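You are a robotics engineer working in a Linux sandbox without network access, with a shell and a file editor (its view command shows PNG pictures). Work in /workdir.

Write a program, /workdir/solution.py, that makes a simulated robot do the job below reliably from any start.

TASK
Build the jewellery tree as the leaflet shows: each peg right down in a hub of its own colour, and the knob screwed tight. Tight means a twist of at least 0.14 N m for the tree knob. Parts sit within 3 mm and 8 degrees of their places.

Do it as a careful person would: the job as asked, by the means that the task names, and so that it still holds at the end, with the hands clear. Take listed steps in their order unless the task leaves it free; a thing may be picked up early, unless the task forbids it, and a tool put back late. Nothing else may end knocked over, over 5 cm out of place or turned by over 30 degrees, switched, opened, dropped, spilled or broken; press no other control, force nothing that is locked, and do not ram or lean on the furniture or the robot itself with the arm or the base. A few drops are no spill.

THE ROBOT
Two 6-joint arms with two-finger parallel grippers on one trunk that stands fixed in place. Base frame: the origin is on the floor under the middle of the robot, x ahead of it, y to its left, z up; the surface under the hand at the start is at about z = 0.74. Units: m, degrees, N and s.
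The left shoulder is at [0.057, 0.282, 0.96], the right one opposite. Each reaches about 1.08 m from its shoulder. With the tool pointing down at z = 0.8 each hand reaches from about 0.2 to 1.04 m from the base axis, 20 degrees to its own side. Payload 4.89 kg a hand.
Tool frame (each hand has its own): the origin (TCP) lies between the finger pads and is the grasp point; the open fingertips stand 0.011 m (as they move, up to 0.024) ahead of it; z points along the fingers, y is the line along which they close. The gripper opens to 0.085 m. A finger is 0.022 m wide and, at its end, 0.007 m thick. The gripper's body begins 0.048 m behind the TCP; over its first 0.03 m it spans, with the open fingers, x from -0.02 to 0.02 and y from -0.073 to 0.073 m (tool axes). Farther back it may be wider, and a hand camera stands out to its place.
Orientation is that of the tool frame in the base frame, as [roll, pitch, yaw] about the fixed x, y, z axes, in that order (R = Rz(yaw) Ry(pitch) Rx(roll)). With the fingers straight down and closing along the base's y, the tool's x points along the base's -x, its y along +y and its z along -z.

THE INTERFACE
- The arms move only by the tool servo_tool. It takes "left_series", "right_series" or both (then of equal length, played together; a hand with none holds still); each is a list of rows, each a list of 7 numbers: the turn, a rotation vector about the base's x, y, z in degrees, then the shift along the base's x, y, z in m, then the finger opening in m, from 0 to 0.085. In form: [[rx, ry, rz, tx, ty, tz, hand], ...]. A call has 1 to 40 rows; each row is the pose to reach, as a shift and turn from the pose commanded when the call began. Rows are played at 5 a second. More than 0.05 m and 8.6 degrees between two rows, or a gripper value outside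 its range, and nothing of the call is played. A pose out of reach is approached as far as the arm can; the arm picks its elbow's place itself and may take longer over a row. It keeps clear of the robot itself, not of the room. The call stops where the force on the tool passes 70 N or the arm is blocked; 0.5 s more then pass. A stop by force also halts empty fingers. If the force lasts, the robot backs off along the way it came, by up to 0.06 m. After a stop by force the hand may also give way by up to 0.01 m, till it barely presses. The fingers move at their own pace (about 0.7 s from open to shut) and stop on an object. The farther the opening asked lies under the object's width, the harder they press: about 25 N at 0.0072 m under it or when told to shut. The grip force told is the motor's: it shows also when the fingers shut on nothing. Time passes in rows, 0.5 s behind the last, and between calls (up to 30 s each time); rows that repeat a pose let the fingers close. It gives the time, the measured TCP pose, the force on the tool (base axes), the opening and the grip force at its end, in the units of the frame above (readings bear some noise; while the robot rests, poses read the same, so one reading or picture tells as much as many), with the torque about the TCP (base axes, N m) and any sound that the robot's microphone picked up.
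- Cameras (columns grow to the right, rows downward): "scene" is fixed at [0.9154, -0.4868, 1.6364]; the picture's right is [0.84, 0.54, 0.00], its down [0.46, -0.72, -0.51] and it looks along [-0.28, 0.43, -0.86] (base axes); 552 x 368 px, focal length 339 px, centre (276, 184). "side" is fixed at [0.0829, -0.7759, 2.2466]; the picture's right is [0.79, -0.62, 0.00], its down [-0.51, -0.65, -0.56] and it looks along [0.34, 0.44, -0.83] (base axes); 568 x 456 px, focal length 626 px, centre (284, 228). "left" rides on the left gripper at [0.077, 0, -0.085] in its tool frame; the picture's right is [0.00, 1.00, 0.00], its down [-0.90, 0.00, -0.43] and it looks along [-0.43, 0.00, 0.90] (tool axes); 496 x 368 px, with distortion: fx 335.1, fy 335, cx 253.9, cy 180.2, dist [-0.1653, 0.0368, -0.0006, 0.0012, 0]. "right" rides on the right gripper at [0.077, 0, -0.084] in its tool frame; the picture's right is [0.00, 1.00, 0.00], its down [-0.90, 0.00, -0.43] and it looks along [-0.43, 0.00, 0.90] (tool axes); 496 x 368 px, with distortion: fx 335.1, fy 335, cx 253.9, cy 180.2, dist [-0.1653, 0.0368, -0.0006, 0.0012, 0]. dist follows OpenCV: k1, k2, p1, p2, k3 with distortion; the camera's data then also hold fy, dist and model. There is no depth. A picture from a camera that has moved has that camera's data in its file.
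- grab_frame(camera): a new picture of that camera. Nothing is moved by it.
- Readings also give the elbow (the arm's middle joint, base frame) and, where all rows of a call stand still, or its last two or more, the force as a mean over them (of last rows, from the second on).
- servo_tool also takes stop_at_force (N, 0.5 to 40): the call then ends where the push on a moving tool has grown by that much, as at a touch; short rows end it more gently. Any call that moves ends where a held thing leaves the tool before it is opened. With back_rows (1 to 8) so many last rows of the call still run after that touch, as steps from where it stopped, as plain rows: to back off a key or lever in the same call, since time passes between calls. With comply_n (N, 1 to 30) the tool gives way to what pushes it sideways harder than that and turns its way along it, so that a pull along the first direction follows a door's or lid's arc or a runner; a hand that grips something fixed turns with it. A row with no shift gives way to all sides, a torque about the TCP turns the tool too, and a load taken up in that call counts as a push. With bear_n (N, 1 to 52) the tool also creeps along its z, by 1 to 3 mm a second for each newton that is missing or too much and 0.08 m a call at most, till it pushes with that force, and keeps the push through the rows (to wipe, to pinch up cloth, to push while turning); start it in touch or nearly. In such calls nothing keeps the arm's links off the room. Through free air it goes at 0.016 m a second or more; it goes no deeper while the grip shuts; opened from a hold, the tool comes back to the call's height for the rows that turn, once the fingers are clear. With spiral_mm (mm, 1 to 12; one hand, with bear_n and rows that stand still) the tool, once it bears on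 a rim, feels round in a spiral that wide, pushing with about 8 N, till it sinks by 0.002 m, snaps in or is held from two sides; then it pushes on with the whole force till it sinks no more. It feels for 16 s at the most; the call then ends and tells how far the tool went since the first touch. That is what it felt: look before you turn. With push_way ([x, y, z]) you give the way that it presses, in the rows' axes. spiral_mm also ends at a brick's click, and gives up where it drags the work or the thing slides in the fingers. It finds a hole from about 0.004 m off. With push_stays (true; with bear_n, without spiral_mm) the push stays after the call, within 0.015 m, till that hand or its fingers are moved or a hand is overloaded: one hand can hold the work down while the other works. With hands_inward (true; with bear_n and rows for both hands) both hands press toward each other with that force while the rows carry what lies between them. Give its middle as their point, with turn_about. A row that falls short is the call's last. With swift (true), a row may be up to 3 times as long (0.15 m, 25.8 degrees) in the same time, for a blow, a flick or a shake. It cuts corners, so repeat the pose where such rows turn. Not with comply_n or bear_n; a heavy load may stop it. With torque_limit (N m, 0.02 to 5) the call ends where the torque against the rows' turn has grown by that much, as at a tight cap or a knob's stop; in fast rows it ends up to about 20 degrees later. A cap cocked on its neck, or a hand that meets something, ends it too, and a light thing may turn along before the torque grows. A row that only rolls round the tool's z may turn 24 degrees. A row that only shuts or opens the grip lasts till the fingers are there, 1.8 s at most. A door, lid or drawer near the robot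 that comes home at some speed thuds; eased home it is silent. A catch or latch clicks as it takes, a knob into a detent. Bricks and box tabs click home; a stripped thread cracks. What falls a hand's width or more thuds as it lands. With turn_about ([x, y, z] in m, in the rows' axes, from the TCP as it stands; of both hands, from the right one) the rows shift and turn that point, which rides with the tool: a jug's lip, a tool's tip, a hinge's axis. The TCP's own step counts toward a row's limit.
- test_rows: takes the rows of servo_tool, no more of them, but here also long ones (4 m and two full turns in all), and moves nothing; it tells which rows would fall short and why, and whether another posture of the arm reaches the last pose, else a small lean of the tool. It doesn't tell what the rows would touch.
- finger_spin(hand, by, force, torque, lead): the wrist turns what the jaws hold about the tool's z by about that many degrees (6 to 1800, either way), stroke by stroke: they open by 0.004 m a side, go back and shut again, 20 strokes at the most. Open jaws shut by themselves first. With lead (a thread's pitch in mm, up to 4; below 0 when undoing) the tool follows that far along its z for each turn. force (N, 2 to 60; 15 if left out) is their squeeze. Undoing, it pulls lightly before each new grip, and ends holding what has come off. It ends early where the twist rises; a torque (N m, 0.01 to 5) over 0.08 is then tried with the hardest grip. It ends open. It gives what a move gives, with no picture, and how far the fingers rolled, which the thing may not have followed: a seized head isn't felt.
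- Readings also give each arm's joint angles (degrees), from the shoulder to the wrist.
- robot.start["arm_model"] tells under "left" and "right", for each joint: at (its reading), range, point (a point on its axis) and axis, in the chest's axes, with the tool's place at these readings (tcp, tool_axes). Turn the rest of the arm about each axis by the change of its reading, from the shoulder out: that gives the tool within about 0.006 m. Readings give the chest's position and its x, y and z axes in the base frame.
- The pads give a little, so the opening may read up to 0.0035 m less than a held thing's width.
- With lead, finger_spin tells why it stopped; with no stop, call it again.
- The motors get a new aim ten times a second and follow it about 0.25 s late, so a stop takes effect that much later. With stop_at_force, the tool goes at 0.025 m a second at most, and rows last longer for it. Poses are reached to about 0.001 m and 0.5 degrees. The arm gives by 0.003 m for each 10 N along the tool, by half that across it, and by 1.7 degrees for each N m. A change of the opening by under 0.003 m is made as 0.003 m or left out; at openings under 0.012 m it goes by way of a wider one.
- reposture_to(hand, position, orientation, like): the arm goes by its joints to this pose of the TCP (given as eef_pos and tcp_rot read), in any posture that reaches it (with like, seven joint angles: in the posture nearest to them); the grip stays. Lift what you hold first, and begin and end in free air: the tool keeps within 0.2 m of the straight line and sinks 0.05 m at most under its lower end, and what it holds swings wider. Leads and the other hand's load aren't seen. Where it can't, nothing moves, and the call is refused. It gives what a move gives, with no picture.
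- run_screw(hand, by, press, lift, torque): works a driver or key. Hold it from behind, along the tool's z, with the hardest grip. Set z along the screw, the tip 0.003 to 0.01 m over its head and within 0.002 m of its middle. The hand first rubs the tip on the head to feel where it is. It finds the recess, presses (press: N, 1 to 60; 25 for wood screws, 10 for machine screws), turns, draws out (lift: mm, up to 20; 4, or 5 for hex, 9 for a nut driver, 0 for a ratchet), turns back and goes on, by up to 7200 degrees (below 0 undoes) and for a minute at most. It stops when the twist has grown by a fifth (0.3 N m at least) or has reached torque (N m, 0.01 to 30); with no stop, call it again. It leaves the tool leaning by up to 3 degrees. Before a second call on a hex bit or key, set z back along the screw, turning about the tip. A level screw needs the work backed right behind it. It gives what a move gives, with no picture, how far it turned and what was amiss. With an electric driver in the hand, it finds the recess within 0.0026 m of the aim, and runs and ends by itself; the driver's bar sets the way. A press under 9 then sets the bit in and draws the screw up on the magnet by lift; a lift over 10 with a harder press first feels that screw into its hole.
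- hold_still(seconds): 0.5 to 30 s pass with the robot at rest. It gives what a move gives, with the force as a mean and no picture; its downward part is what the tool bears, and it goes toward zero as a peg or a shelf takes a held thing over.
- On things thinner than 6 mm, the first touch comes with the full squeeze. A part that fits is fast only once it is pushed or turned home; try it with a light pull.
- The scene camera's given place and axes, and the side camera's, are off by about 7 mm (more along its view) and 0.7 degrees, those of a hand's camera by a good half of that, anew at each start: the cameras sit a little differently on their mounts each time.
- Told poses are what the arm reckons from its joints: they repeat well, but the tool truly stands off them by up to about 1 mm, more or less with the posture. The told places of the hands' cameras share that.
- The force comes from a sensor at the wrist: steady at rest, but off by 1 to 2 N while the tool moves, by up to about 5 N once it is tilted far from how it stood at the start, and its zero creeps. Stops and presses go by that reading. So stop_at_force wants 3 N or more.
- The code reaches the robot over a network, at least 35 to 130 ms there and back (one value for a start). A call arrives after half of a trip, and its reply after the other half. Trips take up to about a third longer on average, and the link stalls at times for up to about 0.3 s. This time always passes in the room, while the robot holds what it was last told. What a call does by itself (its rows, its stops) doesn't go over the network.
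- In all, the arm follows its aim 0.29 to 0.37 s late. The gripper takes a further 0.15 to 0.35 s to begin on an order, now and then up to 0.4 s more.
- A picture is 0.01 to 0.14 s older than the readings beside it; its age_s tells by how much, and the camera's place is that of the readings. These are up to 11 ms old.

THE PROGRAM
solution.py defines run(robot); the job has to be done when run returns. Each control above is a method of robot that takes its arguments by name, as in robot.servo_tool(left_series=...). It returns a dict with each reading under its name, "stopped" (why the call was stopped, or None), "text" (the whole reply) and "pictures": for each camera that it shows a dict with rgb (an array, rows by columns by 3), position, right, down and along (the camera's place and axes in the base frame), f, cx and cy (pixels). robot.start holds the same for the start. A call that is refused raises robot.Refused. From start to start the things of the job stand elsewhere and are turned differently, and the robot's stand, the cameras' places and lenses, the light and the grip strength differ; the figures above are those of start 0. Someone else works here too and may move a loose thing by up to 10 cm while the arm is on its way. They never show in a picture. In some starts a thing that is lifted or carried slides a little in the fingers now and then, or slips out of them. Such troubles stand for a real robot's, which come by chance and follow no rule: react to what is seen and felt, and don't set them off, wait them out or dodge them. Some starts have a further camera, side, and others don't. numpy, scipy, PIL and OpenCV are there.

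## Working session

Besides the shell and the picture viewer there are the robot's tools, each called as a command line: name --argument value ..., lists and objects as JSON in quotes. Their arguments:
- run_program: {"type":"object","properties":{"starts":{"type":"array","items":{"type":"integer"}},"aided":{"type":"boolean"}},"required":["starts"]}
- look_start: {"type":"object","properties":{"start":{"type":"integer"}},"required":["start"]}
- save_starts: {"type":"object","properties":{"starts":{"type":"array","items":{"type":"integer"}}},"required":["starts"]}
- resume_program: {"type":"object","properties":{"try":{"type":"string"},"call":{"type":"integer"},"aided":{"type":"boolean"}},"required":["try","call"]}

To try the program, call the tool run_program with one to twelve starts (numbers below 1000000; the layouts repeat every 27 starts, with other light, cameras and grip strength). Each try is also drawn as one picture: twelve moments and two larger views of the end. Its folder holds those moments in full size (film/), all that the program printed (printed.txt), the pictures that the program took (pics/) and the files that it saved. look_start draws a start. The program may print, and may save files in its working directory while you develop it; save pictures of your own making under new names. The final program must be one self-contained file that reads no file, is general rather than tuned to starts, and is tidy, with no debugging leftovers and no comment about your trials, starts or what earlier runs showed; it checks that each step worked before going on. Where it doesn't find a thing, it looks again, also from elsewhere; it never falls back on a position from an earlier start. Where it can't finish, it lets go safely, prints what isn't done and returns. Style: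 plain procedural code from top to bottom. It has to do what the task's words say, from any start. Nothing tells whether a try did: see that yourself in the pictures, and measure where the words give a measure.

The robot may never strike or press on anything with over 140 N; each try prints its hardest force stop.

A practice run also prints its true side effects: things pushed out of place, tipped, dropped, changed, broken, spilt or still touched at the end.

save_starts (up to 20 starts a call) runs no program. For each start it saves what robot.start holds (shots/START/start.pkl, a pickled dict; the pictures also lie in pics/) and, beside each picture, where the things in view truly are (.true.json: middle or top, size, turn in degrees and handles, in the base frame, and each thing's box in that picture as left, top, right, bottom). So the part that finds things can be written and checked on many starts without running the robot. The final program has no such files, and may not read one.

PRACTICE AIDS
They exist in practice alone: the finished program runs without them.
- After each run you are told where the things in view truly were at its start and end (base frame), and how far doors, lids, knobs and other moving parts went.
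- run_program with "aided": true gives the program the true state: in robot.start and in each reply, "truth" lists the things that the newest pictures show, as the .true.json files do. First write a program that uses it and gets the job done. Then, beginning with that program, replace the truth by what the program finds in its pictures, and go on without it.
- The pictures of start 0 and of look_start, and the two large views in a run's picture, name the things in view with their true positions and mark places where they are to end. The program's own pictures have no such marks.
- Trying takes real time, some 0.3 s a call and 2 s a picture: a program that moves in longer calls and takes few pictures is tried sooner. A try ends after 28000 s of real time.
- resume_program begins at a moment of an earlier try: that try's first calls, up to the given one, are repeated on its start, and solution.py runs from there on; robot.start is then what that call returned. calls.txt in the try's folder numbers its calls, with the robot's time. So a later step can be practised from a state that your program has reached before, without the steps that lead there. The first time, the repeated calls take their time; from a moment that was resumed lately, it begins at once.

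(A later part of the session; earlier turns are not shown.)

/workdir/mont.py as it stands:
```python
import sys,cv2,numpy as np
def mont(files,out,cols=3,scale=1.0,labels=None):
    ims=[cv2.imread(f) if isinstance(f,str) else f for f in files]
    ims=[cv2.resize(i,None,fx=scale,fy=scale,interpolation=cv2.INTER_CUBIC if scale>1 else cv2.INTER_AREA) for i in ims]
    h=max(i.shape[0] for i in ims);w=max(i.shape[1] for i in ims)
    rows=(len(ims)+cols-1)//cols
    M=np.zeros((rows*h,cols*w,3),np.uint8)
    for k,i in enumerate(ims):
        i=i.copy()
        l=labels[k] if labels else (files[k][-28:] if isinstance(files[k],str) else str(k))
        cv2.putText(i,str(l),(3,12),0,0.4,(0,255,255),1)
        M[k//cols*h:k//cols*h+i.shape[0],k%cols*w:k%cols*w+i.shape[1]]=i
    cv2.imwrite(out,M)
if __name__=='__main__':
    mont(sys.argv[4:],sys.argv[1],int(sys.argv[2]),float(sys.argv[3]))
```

View /workdir/tmp/a.png

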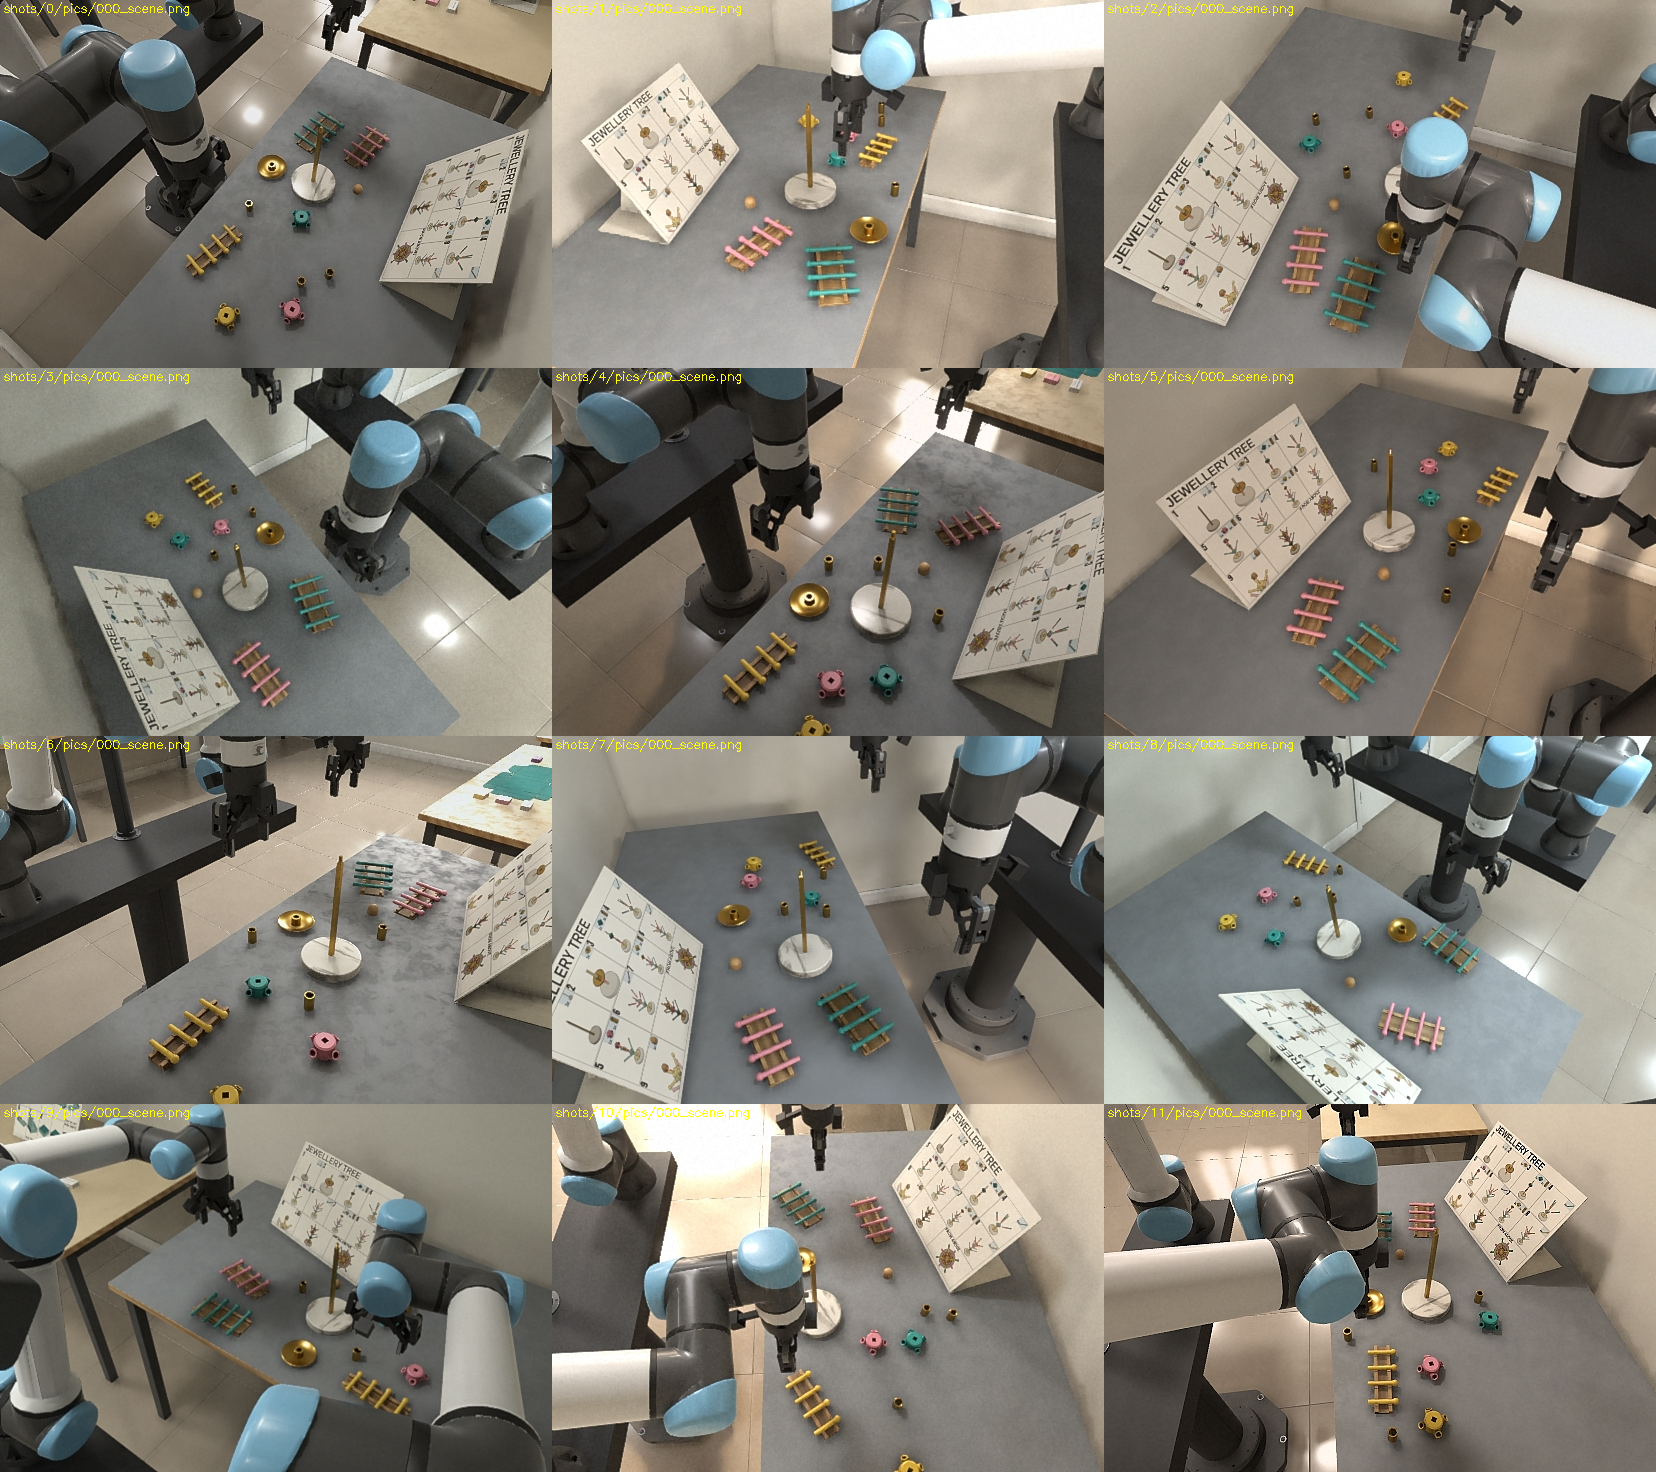

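```bash
cd /workdir; mkdir -p dev; cat > dev/base.py <<'E'
import numpy as np, cv2, pickle, math
from scipy.spatial.transform import Rotation as Rot, Slerp

S = {}
def pose(h):
    return S[h]['p'].copy(), S[h]['R'].copy()
def meas(r,h):
    return np.array(r[h+'_eef_pos']), Rot.from_euler('xyz', r[h+'_tcp_rot'], degrees=True).as_matrix()
def init(robot):
    S['robot']=robot; S['r']=robot.start; S['n']=0
    for h in ('left','right'):
        p,R=meas(robot.start,h); S[h]=dict(p=p,R=R,g=min(0.085,robot.start[h+'_finger_gap']))
def rows_to(h,p,R,g,step=0.04,turn=8.0):
    p0,R0=pose(h)
    rv=Rot.from_matrix(R@R0.T).as_rotvec(degrees=True); d=np.asarray(p)-p0
    n=int(max(1,math.ceil(np.linalg.norm(d)/step),math.ceil(np.linalg.norm(rv)/turn)))
    return [list(rv*k/n)+list(d*k/n)+[g] for k in range(1,n+1)]
def move(h,p=None,R=None,g=None,step=0.04,turn=8.0,hold=0,**kw):
    p=S[h]['p'] if p is None else np.asarray(p,float); R=S[h]['R'] if R is None else R; g=S[h]['g'] if g is None else g
    rows=rows_to(h,p,R,g,step,turn); rows+= [rows[-1]]*hold
    r=S['robot'].servo_tool(**{h+'_series':[[float(x) for x in q] for q in rows]},**kw)
    S['r']=r; S[h].update(p=p,R=R,g=g)
    if r['stopped']:
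        print('STOPPED',r['stopped']); S[h]['p'],S[h]['R']=meas(r,h)
    return r
def down(yaw=0,pitch=0):
    # pitch>0 : the fingers lean away from the camera side
    return Rot.from_euler('z',yaw,degrees=True).as_matrix()@Rot.from_euler('y',-pitch,degrees=True).as_matrix()@np.diag([-1.,1,-1])
def snap(h,name):
    r=S['robot'].grab_frame(camera=h)
    pic=r['pictures'][h]
    cv2.imwrite(name+'.png',pic['rgb'][:,:,::-1]); pickle.dump(r,open(name+'.pkl','wb'))
    return r
def look_at(h,target,dist,yaw,pitch,up=0.0):
    R=down(yaw,pitch); along=R@np.array([-0.43,0,0.903]); dn=R@np.array([-0.903,0,-0.43])
    d=along-up*dn; d/=np.linalg.norm(d)
    c=np.asarray(target)-dist*d
    return c-R@np.array([0.077,0,-0.085]),R
E
cat > dev/e1.py <<'E'
def run(robot):
    init(robot)
    h='left'
    r=move(h,[0.62,0.27,1.12])
    print(r['text']); print(r.keys(), r['pictures'].keys())
    p,R=look_at(h,[1.07,0.08,0.87],0.40,0,20,0.1); print(p)
    r=move(h,p,R); print(r['text'])
    r=snap(h,'leaf0'); print(r['text'], r.keys())
    k=1
    for z,x in ((0.94,1.11),(0.86,1.06),(0.79,1.02)):
        for y in (0.2,0.1,0.0,-0.08):
            p,R=look_at(h,[x,y,z],0.22,0,15 if z>0.8 else 5,0.15); print(p)
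            r=move(h,p,R); snap(h,'leaf%d'%k); k+=1
E
cat dev/base.py dev/e1.py > solution.py; python3 - <<'E'
import sys; sys.path.insert(0,'/workdir/dev')
from base import *
import pickle
d=pickle.load(open('/workdir/shots/0/start.pkl','rb'))
def ray(c,u,v):
    x=np.array([(u-c['cx'])/c['f'],(v-c['cy'])/c['f']])
    r=c['along']+x[0]*c['right']+x[1]*c['down']; return r/np.linalg.norm(r)
def tri(rs):
    A=sum(np.eye(3)-np.outer(d,d) for o,d in rs); b=sum((np.eye(3)-np.outer(d,d))@o for o,d in rs); return np.linalg.solve(A,b)
a,b=d['pictures']['scene'],d['pictures']['side']
print(tri([(a['position'],ray(a,528,129)),(b['position'],ray(b,339,52))]))
print(tri([(a['position'],ray(a,492,283)),(b['position'],ray(b,450,131))]))
for uv in [(425,163),(380,282)]:
    r=ray(a,*uv); print(a['position']+r*(0.74-a['position'][2])/r[2])
print(look_at('left',[1.07,0.08,0.87],0.40,0,20,0.1)[0])
for z,x in ((0.94,1.11),(0.86,1.06),(0.79,1.02)): print(look_at('left',[x,0,z],0.22,0,15 if z>0.8 else 5,0.15)[0])
E
```

```text
[1.14750231 0.31530492 0.96890109]
[ 1.18343774 -0.11203115  0.95172352]
[0.98911489 0.28865625 0.74      ]
[ 1.01971959 -0.14058866  0.74      ]
[0.91563767 0.08       1.12398613]
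[1.09001329 0.         1.06453301]
[1.04001329 0.         0.98453301]
[1.02194186 0.         0.91611173]
```

```bash
cd /workdir; cat > dev/e1.py <<'E'
def run(robot):
    init(robot)
    h='left'
    r=move(h,[0.62,0.27,1.12])
    print(r['text']); print(r.keys(), r['pictures'].keys())
    p,R=look_at(h,[1.08,0.09,0.86],0.36,0,30,0.15); print(p)
    r=move(h,p,R); print(r['text'])
    r=snap(h,'leaf0'); print(r['text'], r.keys())
    k=1
    for z,x in ((0.905,1.125),(0.84,1.08),(0.775,1.03)):
        for y in (0.235,0.135,0.035,-0.07):
            p,R=look_at(h,[x+(0.1-y)*0.07,y,z],0.17,4,33 if z>0.8 else 20,0.15); print(p)
            r=move(h,p,R); snap(h,'leaf%d'%k); k+=1
        move(h,S[h]['p']+[-0.02,0.3,0.02])
E
cat dev/base.py dev/e1.py > solution.py
```

```text
(no output)
```

run_program --starts '[0]' --aided true

```text
start 0: the program ran to its end; ended at 27 s after 30 calls; force stops 0; side effects: none; picture: runs/004_start0/film.png
truly, at the start (base frame, m): marble tree foot middle [0.712, 0.017, 0.874], turned 2.0 degrees; ring dish middle [0.572, 0.0, 0.752], turned 99.0 degrees; brass spacer middle [0.838, -0.265, 0.758], turned -9.0 degrees; teal tree peg middle [0.638, 0.267, 0.759], turned -98.0 degrees; teal tree peg middle [0.632, 0.223, 0.759], turned -98.0 degrees; teal tree peg middle [0.626, 0.184, 0.759], turned -98.0 degrees; teal tree peg middle [0.62, 0.14, 0.759], turned -98.0 degrees; teal tree hub middle [0.745, -0.109, 0.757], turned 119.0 degrees; brass spacer middle [0.597, -0.156, 0.758], turned -48.0 degrees; pink tree peg middle [0.799, 0.293, 0.759], turned -99.0 degrees; pink tree peg middle [0.793, 0.251, 0.759], turned -99.0 degrees; pink tree peg middle [0.786, 0.207, 0.759], turned -99.0 degrees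; pink tree peg middle [0.78, 0.166, 0.759], turned -99.0 degrees; pink tree hub middle [0.854, -0.336, 0.757], turned -85.0 degrees; brass spacer middle [0.888, -0.206, 0.758], turned 10.0 degrees; yellow tree peg middle [0.606, -0.255, 0.759], turned -103.0 degrees
truly, at the end (base frame, m): marble tree foot middle [0.712, 0.017, 0.874], turned 2.0 degrees; ring dish middle [0.572, 0.0, 0.752], turned 99.0 degrees; brass spacer middle [0.838, -0.265, 0.758], turned -9.0 degrees; teal tree peg middle [0.638, 0.267, 0.759], turned -98.0 degrees; teal tree peg middle [0.632, 0.223, 0.759], turned -98.0 degrees; teal tree peg middle [0.626, 0.184, 0.759], turned -98.0 degrees; teal tree peg middle [0.62, 0.14, 0.759], turned -98.0 degrees; teal tree hub middle [0.745, -0.109, 0.757], turned 119.0 degrees; brass spacer middle [0.597, -0.156, 0.758], turned -48.0 degrees; pink tree peg middle [0.799, 0.293, 0.759], turned -99.0 degrees; pink tree peg middle [0.793, 0.251, 0.759], turned -99.0 degrees; pink tree peg middle [0.786, 0.207, 0.759], turned -99.0 degrees; pink tree peg middle [0.78, 0.166, 0.759], turned -99.0 degrees; pink tree hub middle [0.854, -0.336, 0.757], turned -85.0 degrees; brass spacer middle [0.888, -0.206, 0.758], turned 10.0 degrees; yellow tree peg middle [0.606, -0.255, 0.759], turned -103.0 degrees
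0.2699, 1.1195]
left_tcp_rot: [180.0, 0.0, 179.9]
left_ft_force: [0.3, 1.0, -0.9]
left_wrist_torque: [-0.1, 0.03, 0.0]
left_finger_gap: 0.085
left_grasp_force: 0.1
left_joint angles: [1.6, 9.8, 0.0, 82.7, 92.5, 90.0, 1.5]
left_elbow: [0.1319, 0.4111, 1.379]
right_eef_pos: [0.6352, -0.3077, 1.0944]
right_tcp_rot: [180.0, 0.0, -180.0]
right_ft_force: [0.0, 0.2, 0.0]
right_wrist_torque: [-0.03, 0.0, -0.01]
right_finger_gap: 0.085
right_grasp_force: 0.0
right_joint angles: [-2.2, 10.9, 0.0, 85.1, 96.0, 90.0, -2.1]
right_elbow: [0.1408, -0.416, 1.3769]
left joints allow a turn about the tool's z of: [170.0, -170.0]
chest position: [0.0001, 0.0001, 0.96]
chest axes: [[1.0, 0.0, -0.0001], [0.0, 1.0, -0.0001], [0.0001, 0.0001, 1.0]]
dict_keys(['stopped', 'text', 'time_s', 'left_eef_pos', 'left_tcp_rot', 'left_ft_force', 'left_wrist_torque', 'left_finger_gap', 'left_grasp_force', 'left_joint angles', 'left_elbow', 'right_eef_pos', 'right_tcp_rot', 'right_ft_force', 'right_wrist_torque', 'right_finger_gap', 'right_grasp_force', 'right_joint angles', 'right_elbow', "left joints allow a turn about the tool's z of", 'chest position', 'chest axes', 'truth', 'pictures']) dict_keys([])
[0.92618571 0.09       1.07071689]
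time_s: 3.7
left_eef_pos: [0.926, 0.0901, 1.0697]
left_tcp_rot: [179.9, 29.7, -179.9]
left_ft_force: [-0.9, 0.9, -1.3]
left_wrist_torque: [-0.11, -0.28, -0.08]
left_finger_gap: 0.085
left_grasp_force: 0.0
left_joint angles: [14.4, 49.9, 0.0, 40.3, 119.2, 97.3, 12.7]
left_elbow: [0.373, 0.3321, 1.2341]
right_eef_pos: [0.6352, -0.3082, 1.0943]
right_tcp_rot: [180.0, 0.0, 179.9]
right_ft_force: [-0.6, -0.4, -0.7]
right_wrist_torque: [0.06, -0.09, 0.01]
right_finger_gap: 0.085
right_grasp_force: 0.1
right_joint angles: [-2.2, 10.9, 0.0, 85.1, 96.0, 90.0, -2.1]
right_elbow: [0.14, -0.416, 1.3769]
left joints allow a turn about the tool's z of: [180.0, -160.0]
chest position: [0.0002, 0.0001, 0.96]
chest axes: [[1.0, -0.0001, -0.0002], [0.0001, 1.0, 0.0], [0.0002, 0.0, 1.0]]
taken dict_keys(['stopped', 'text', 'taken', 'truth', 'pictures'])
[1.09636991 0.2336588  0.98507727]
[1.10336991 0.1336588  0.98507727]
[1.11036991 0.0336588  0.98507727]
[ 1.11771991 -0.0713412   0.98507727]
[1.05136991 0.2336588  0.92007727]
[1.05836991 0.1336588  0.92007727]
[1.06536991 0.0336588  0.92007727]
[ 1.07271991 -0.0713412   0.92007727]
[1.01983108 0.23494973 0.85735001]
[1.02683108 0.13494973 0.85735001]
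[1.03383108 0.03494973 0.85735001]
[ 1.04118108 -0.07005027  0.85735001]
```

```bash
cd /workdir; ls runs/004_start0 runs/004_start0/*/; cat runs/004_start0/calls.txt | head -20; cd runs/004_start0; python3 - <<'E'
import cv2,sys,glob
sys.path.insert(0,'/workdir')
from mont import mont
f=lambda k: cv2.rotate(cv2.imread(glob.glob(f'**/leaf{k}.png',recursive=True)[0]),cv2.ROTATE_180)
cv2.imwrite('/workdir/tmp/a.png',cv2.resize(f(0),None,fx=2.5,fy=2.5,interpolation=cv2.INTER_CUBIC))
mont([f(k) for k in range(1,13)],'/workdir/tmp/b.png',4,1)
E
```

```text
runs/004_start0:
calls.txt
film
film.png
leaf0.pkl
leaf0.png
leaf1.pkl
leaf1.png
leaf10.pkl
leaf10.png
leaf11.pkl
leaf11.png
leaf12.pkl
leaf12.png
leaf2.pkl
leaf2.png
leaf3.pkl
leaf3.png
leaf4.pkl
leaf4.png
leaf5.pkl
leaf5.png
leaf6.pkl
leaf6.png
leaf7.pkl
leaf7.png
leaf8.pkl
leaf8.png
leaf9.pkl
leaf9.png
pics
printed.txt
solution.py

runs/004_start0/film/:
00_0s.png
01_6s.png
02_6s.png
03_11s.png
04_11s.png
05_16s.png
06_16s.png
07_21s.png
08_21s.png
09_27s.png
10_27s.png
11_27s.png

runs/004_start0/pics/:
000_left.json
000_left.png
000_right.json
000_right.png
000_scene.json
000_scene.png
000_side.json
000_side.png
003_left.json
003_left.png
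006_left.json
006_left.png
008_left.json
008_left.png
010_left.json
010_left.png
012_left.json
012_left.png
016_left.json
016_left.png
018_left.json
018_left.png
020_left.json
020_left.png
023_left.json
023_left.png
026_left.json
026_left.png
029_left.json
029_left.png
031_left.json
031_left.png
033_left.json
033_left.png
1 1.1 s servo_tool
2 3.7 s servo_tool
3 3.8 s grab_frame
4 5.7 s servo_tool
5 5.7 s grab_frame
6 6.6 s servo_tool
7 6.7 s grab_frame
8 7.6 s servo_tool
9 7.6 s grab_frame
10 8.5 s servo_tool
11 8.6 s grab_frame
12 10.9 s servo_tool
13 12.2 s servo_tool
14 12.2 s grab_frame
15 13.5 s servo_tool
16 13.6 s grab_frame
17 14.8 s servo_tool
18 14.9 s grab_frame
19 16.2 s servo_tool
20 16.3 s grab_frame
```

View /workdir/tmp/a.png

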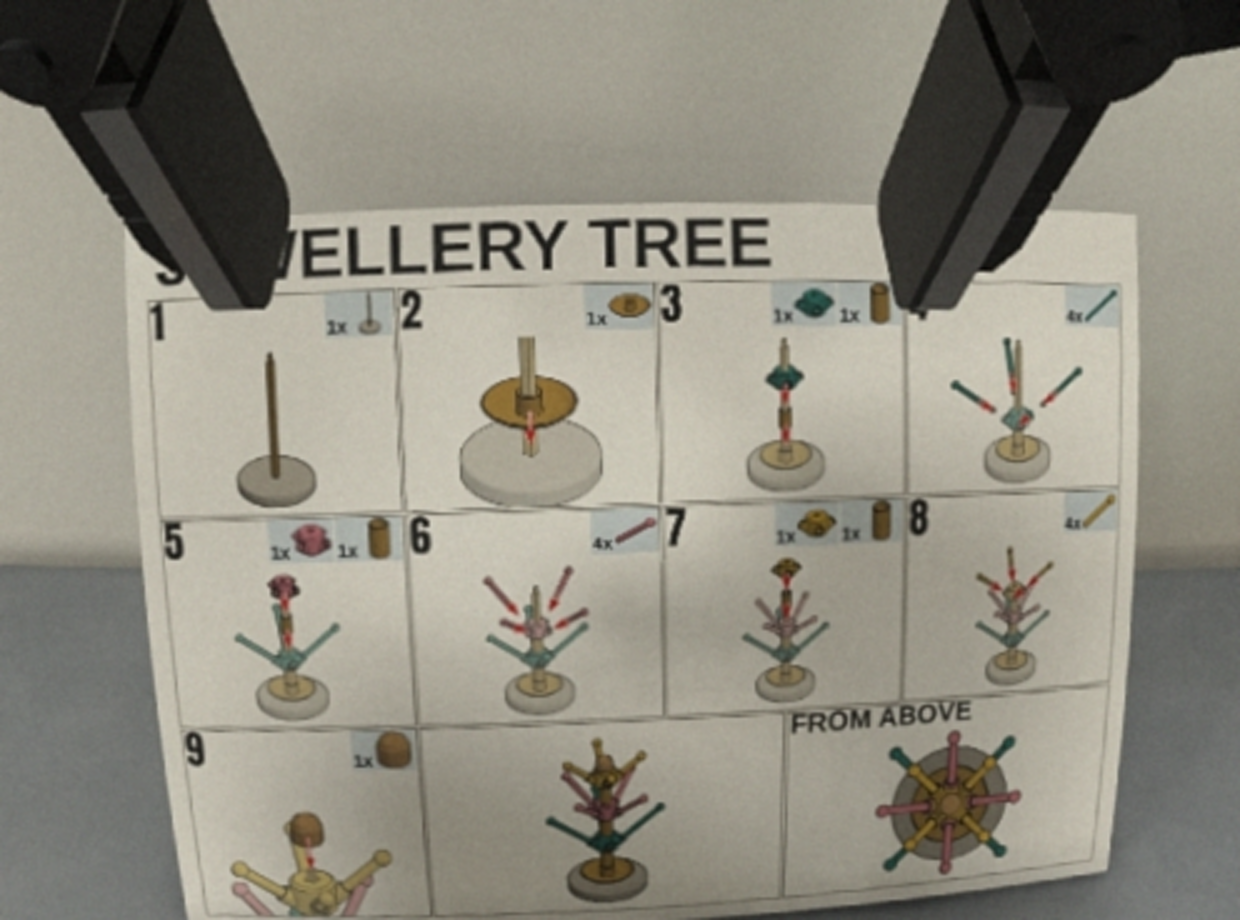

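View /workdir/tmp/b.png

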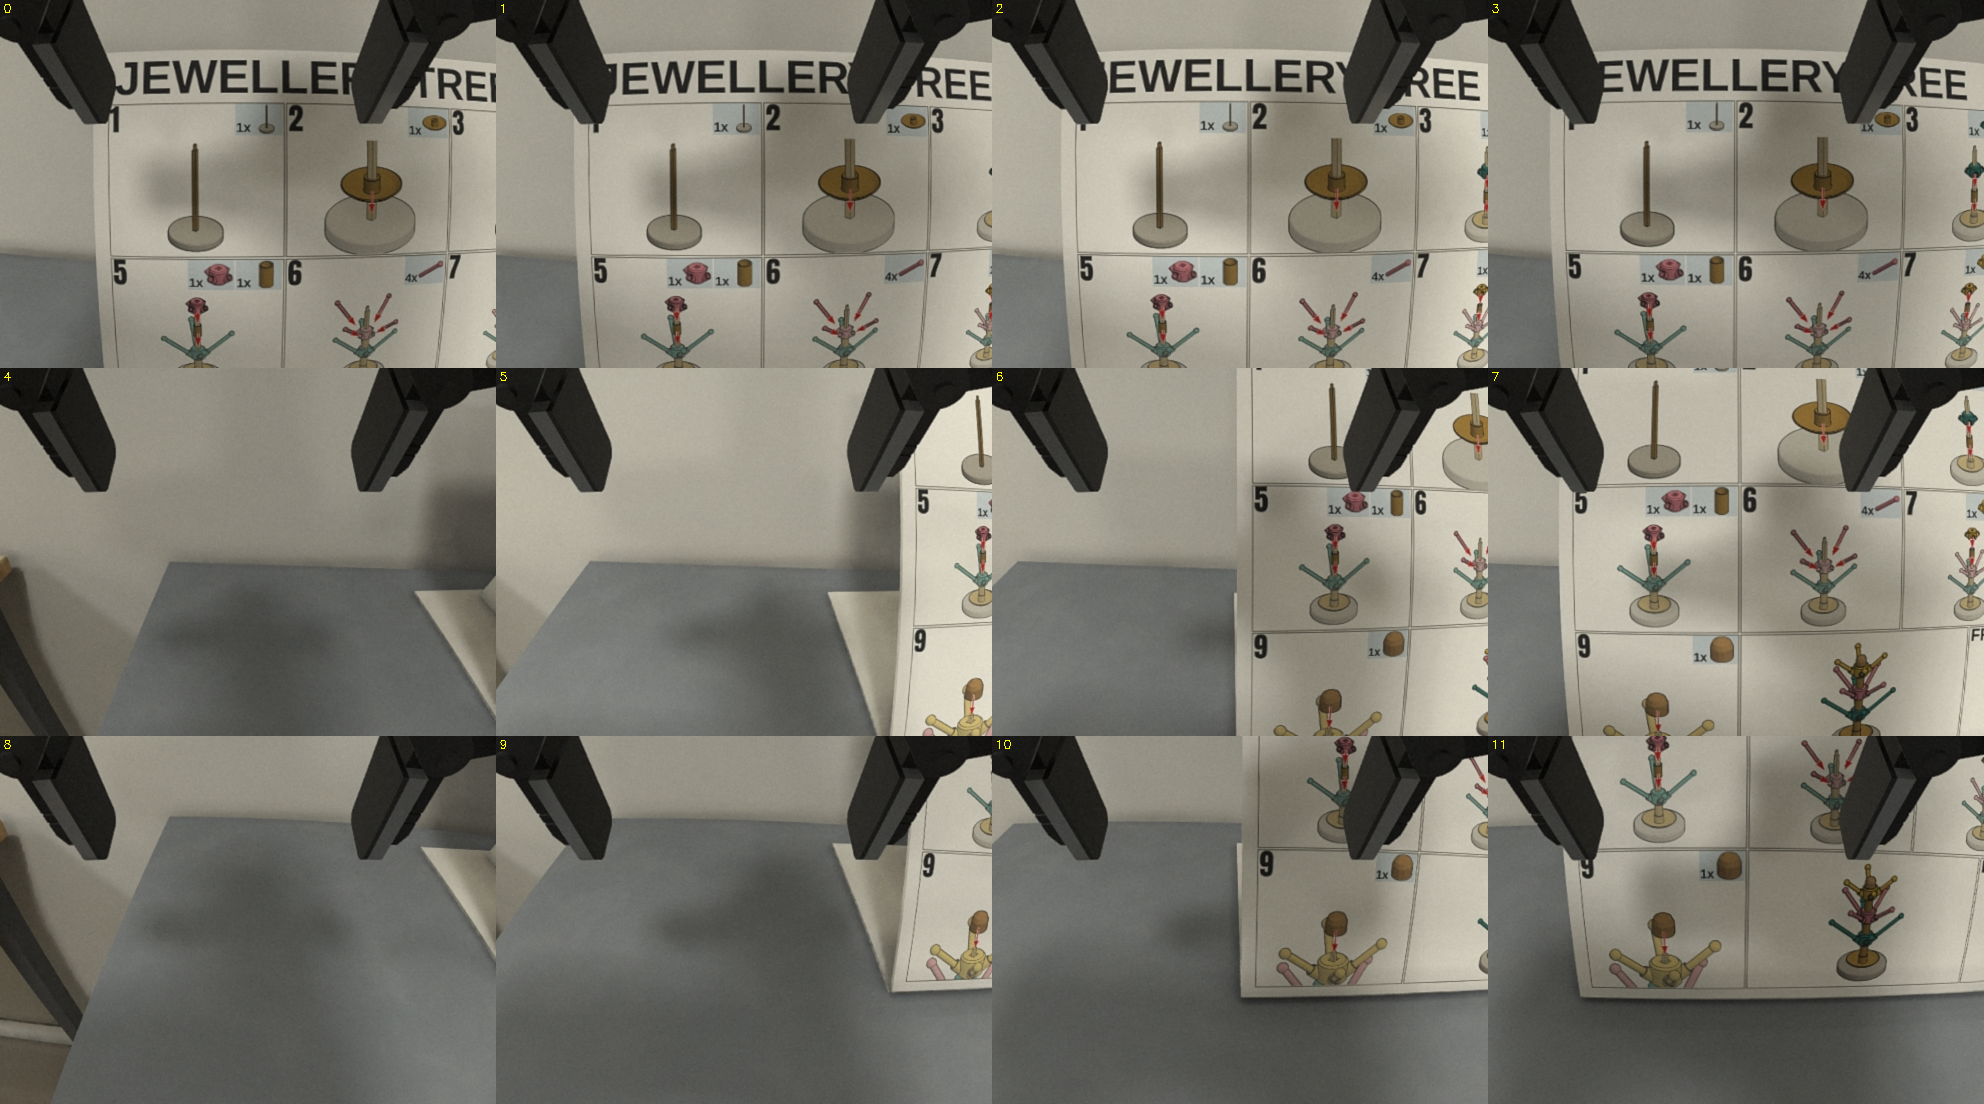

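```bash
cd /workdir; python3 - <<'E'
import re
s=open('dev/base.py').read()
s=s.replace("""    if r['stopped']:
        print('STOPPED',r['stopped']); S[h]['p'],S[h]['R']=meas(r,h)""","""    if r['stopped'] or np.linalg.norm(meas(r,h)[0]-p)>0.006:
        print('STOPPED',r['stopped'],meas(r,h)[0]-p, r['text'][:200]); S[h]['p'],S[h]['R']=meas(r,h)""")
open('dev/base.py','w').write(s)
E
cat > dev/e2.py <<'E'
def run(robot):
    init(robot)
    def view(h,name,t,dist,yaw,pitch,up=0.1):
        p,R=look_at(h,t,dist,yaw,pitch,up)
        r=move(h,p,R,hold=2); q=snap(h,name); pickle.dump(r,open(name+'_r.pkl','wb'))
        print(name,p.round(3),[t['name'] for t in q['truth']['things']] if isinstance(q['truth'],dict) else [t['name'] for t in q['truth']])
    h='right'
    move('left',[0.55,0.42,1.1])
    for name,t in (('yhub',[0.727,-0.42,0.765]),('phub',[0.854,-0.336,0.765]),('spacer',[0.838,-0.265,0.765])):
        view(h,name+'0',t,0.14,0,-20,0.1)
        view(h,name+'1',t,0.15,0,25,0.1)
        view(h,name+'2',t,0.15,45,25,0.1)
    view(h,'ypeg0',[0.59,-0.31,0.76],0.16,0,-20,0.1)
    view(h,'ypeg1',[0.59,-0.31,0.76],0.16,0,25,0.1)
    view(h,'ypeg2',[0.59,-0.31,0.76],0.16,70,25,0.1)
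    move(h,[0.55,-0.2,1.0],down(0))
    view(h,'dish0',[0.572,0,0.755],0.16,0,-10,0.1)
    view(h,'dish1',[0.572,0,0.755],0.16,0,25,0.1)
    view(h,'dish2',[0.572,0,0.755],0.17,70,40,0.1)
    view(h,'foot0',[0.712,0.017,0.78],0.28,70,35,0.1)
    view(h,'rod0',[0.712,0.017,1.0],0.2,70,50,0.1)
    view(h,'rod1',[0.712,0.017,1.0],0.14,70,60,0.1)
    view(h,'rod2',[0.712,0.017,1.0],0.14,45,40,0.1)
    view(h,'rod3',[0.712,0.017,1.0],0.14,0,0,0.1)
    view(h,'rod4',[0.712,0.017,1.0],0.14,0,-25,0.0)
    move(h,[0.55,-0.4,1.12],down(0))
    h='left'
    move(h,[0.8,0.25,1.1])
    view(h,'knob0',[0.83,0.05,0.755],0.16,-90,0,0.1)
    view(h,'knob1',[0.83,0.05,0.755],0.16,-90,35,0.1)
    move(h,[0.65,0.25,0.95],down(0))
    view(h,'tpeg0',[0.63,0.22,0.76],0.18,0,-20,0.1)
    view(h,'tpeg1',[0.63,0.24,0.76],0.18,-90,30,0.1)
E
cat dev/base.py dev/e2.py > solution.py
```

```text
(no output)
```

run_program --starts '[0]' --aided true

```text
start 0: the program ran to its end; ended at 75 s after 55 calls; force stops 0; side effects: none; picture: runs/005_start0/film.png
truly, at the start (base frame, m): marble tree foot middle [0.712, 0.017, 0.874], turned 2.0 degrees; ring dish middle [0.572, 0.0, 0.752], turned 99.0 degrees; brass spacer middle [0.838, -0.265, 0.758], turned -9.0 degrees; teal tree peg middle [0.638, 0.267, 0.759], turned -98.0 degrees; teal tree peg middle [0.632, 0.223, 0.759], turned -98.0 degrees; teal tree peg middle [0.626, 0.184, 0.759], turned -98.0 degrees; teal tree peg middle [0.62, 0.14, 0.759], turned -98.0 degrees; teal tree hub middle [0.745, -0.109, 0.757], turned 119.0 degrees; brass spacer middle [0.597, -0.156, 0.758], turned -48.0 degrees; pink tree peg middle [0.799, 0.293, 0.759], turned -99.0 degrees; pink tree peg middle [0.793, 0.251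, 0.759], turned -99.0 degrees; pink tree peg middle [0.786, 0.207, 0.759], turned -99.0 degrees; pink tree peg middle [0.78, 0.166, 0.759], turned -99.0 degrees; pink tree hub middle [0.854, -0.336, 0.757], turned -85.0 degrees; brass spacer middle [0.888, -0.206, 0.758], turned 10.0 degrees; yellow tree peg middle [0.606, -0.255, 0.759], turned -103.0 degrees
truly, at the end (base frame, m): marble tree foot middle [0.712, 0.017, 0.874], turned 2.0 degrees; ring dish middle [0.572, 0.0, 0.752], turned 99.0 degrees; brass spacer middle [0.838, -0.265, 0.758], turned -9.0 degrees; teal tree peg middle [0.638, 0.267, 0.759], turned -98.0 degrees; teal tree peg middle [0.632, 0.223, 0.759], turned -98.0 degrees; teal tree peg middle [0.626, 0.184, 0.759], turned -98.0 degrees; teal tree peg middle [0.62, 0.14, 0.759], turned -98.0 degrees; teal tree hub middle [0.745, -0.109, 0.757], turned 119.0 degrees; brass spacer middle [0.597, -0.156, 0.758], turned -48.0 degrees; pink tree peg middle [0.799, 0.293, 0.759], turned -99.0 degrees; pink tree peg middle [0.793, 0.251, 0.759], turned -99.0 degrees; pink tree peg middle [0.786, 0.207, 0.759], turned -99.0 degrees; pink tree peg middle [0.78, 0.166, 0.759], turned -99.0 degrees; pink tree hub middle [0.854, -0.336, 0.757], turned -85.0 degrees; brass spacer middle [0.888, -0.206, 0.758], turned 10.0 degrees; yellow tree peg middle [0.606, -0.255, 0.759], turned -103.0 degrees
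, 'teal tree peg', 'teal tree hub', 'brass spacer', 'pink tree peg', 'pink tree peg', 'pink tree peg', 'pink tree peg', 'pink tree hub', 'brass spacer', 'yellow tree peg']
rod2 [0.707 0.012 1.055] ['marble tree foot', 'ring dish', 'brass spacer', 'teal tree peg', 'teal tree peg', 'teal tree peg', 'teal tree peg', 'teal tree hub', 'brass spacer', 'pink tree peg', 'pink tree peg', 'pink tree peg', 'pink tree peg', 'pink tree hub', 'brass spacer', 'yellow tree peg']
rod3 [0.742 0.017 1.047] ['marble tree foot', 'ring dish', 'brass spacer', 'teal tree peg', 'teal tree peg', 'teal tree peg', 'teal tree peg', 'teal tree hub', 'brass spacer', 'pink tree peg', 'pink tree peg', 'pink tree peg', 'pink tree peg', 'pink tree hub', 'brass spacer', 'yellow tree peg']
STOPPED None [-0.00173099 -0.0009      0.00708235] time_s: 54.7
left_eef_pos: [0.5499, 0.4197, 1.0998]
left_tcp_rot: [180.0, 0.0, 179.9]
left_ft_force: [0.3, 0.7, -0.7]
left_wrist_torque: [-0.09, 0.04, 0.0]
left_finger_gap: 0.085
left_grasp_force: 0.0
rod4 [0.745 0.017 1.03 ] ['marble tree foot', 'ring dish', 'brass spacer', 'teal tree peg', 'teal tree peg', 'teal tree peg', 'teal tree peg', 'teal tree hub', 'brass spacer', 'pink tree peg', 'pink tree peg', 'pink tree peg', 'pink tree peg', 'pink tree hub', 'brass spacer', 'yellow tree peg']
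knob0 [0.83  0.027 0.821] ['marble tree foot', 'ring dish', 'brass spacer', 'teal tree peg', 'teal tree peg', 'teal tree peg', 'teal tree peg', 'teal tree hub', 'brass spacer', 'pink tree peg', 'pink tree peg', 'pink tree peg', 'pink tree peg', 'pink tree hub', 'brass spacer', 'yellow tree peg']
knob1 [0.83  0.069 0.822] ['marble tree foot', 'ring dish', 'brass spacer', 'teal tree peg', 'teal tree peg', 'teal tree peg', 'teal tree peg', 'teal tree hub', 'brass spacer', 'pink tree peg', 'pink tree peg', 'pink tree peg', 'pink tree peg', 'pink tree hub', 'brass spacer', 'yellow tree peg']
tpeg0 [0.674 0.22  0.834] ['marble tree foot', 'ring dish', 'brass spacer', 'teal tree peg', 'teal tree peg', 'teal tree peg', 'teal tree peg', 'teal tree hub', 'brass spacer', 'pink tree peg', 'pink tree peg', 'pink tree peg', 'pink tree peg', 'pink tree hub', 'brass spacer', 'yellow tree peg']
tpeg1 [0.63  0.268 0.841] ['marble tree foot', 'ring dish', 'brass spacer', 'teal tree peg', 'teal tree peg', 'teal tree peg', 'teal tree peg', 'teal tree hub', 'brass spacer', 'pink tree peg', 'pink tree peg', 'pink tree peg', 'pink tree peg', 'pink tree hub', 'brass spacer', 'yellow tree peg']
```

```bash
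cd /workdir; ls runs runs/005_start0; grep -A0 STOPPED runs/005_start0/printed.txt; cd runs/005_start0; python3 - <<'E'
import cv2,sys,glob
sys.path.insert(0,'/workdir')
from mont import mont
f=lambda k: cv2.rotate(cv2.imread(k+'.png'),cv2.ROTATE_180)
n='yhub0 yhub1 yhub2 phub0 phub1 phub2 spacer0 spacer1 spacer2 ypeg0 ypeg1 ypeg2'.split()
mont([f(k) for k in n],'/workdir/tmp/a.png',3,1.2,n)
n='dish0 dish1 dish2 foot0 rod0 rod1 rod2 rod3 rod4 knob0 knob1 tpeg0 tpeg1'.split()
mont([f(k) for k in n],'/workdir/tmp/b.png',4,1,n)
E
```

```text
runs:
002_start1
004_start0
005_start0

runs/005_start0:
calls.txt
dish0.pkl
dish0.png
dish0_r.pkl
dish1.pkl
dish1.png
dish1_r.pkl
dish2.pkl
dish2.png
dish2_r.pkl
film
film.png
foot0.pkl
foot0.png
foot0_r.pkl
knob0.pkl
knob0.png
knob0_r.pkl
knob1.pkl
knob1.png
knob1_r.pkl
phub0.pkl
phub0.png
phub0_r.pkl
phub1.pkl
phub1.png
phub1_r.pkl
phub2.pkl
phub2.png
phub2_r.pkl
pics
printed.txt
rod0.pkl
rod0.png
rod0_r.pkl
rod1.pkl
rod1.png
rod1_r.pkl
rod2.pkl
rod2.png
rod2_r.pkl
rod3.pkl
rod3.png
rod3_r.pkl
rod4.pkl
rod4.png
rod4_r.pkl
solution.py
spacer0.pkl
spacer0.png
spacer0_r.pkl
spacer1.pkl
spacer1.png
spacer1_r.pkl
spacer2.pkl
spacer2.png
spacer2_r.pkl
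tpeg0.pkl
tpeg0.png
tpeg0_r.pkl
tpeg1.pkl
tpeg1.png
tpeg1_r.pkl
yhub0.pkl
yhub0.png
yhub0_r.pkl
yhub1.pkl
yhub1.png
yhub1_r.pkl
yhub2.pkl
yhub2.png
yhub2_r.pkl
ypeg0.pkl
ypeg0.png
ypeg0_r.pkl
ypeg1.pkl
ypeg1.png
ypeg1_r.pkl
ypeg2.pkl
ypeg2.png
ypeg2_r.pkl
STOPPED None [-0.00580093 -0.0024      0.00117182] time_s: 14.5
--
STOPPED None [-0.00173099 -0.0009      0.00708235] time_s: 54.7
```

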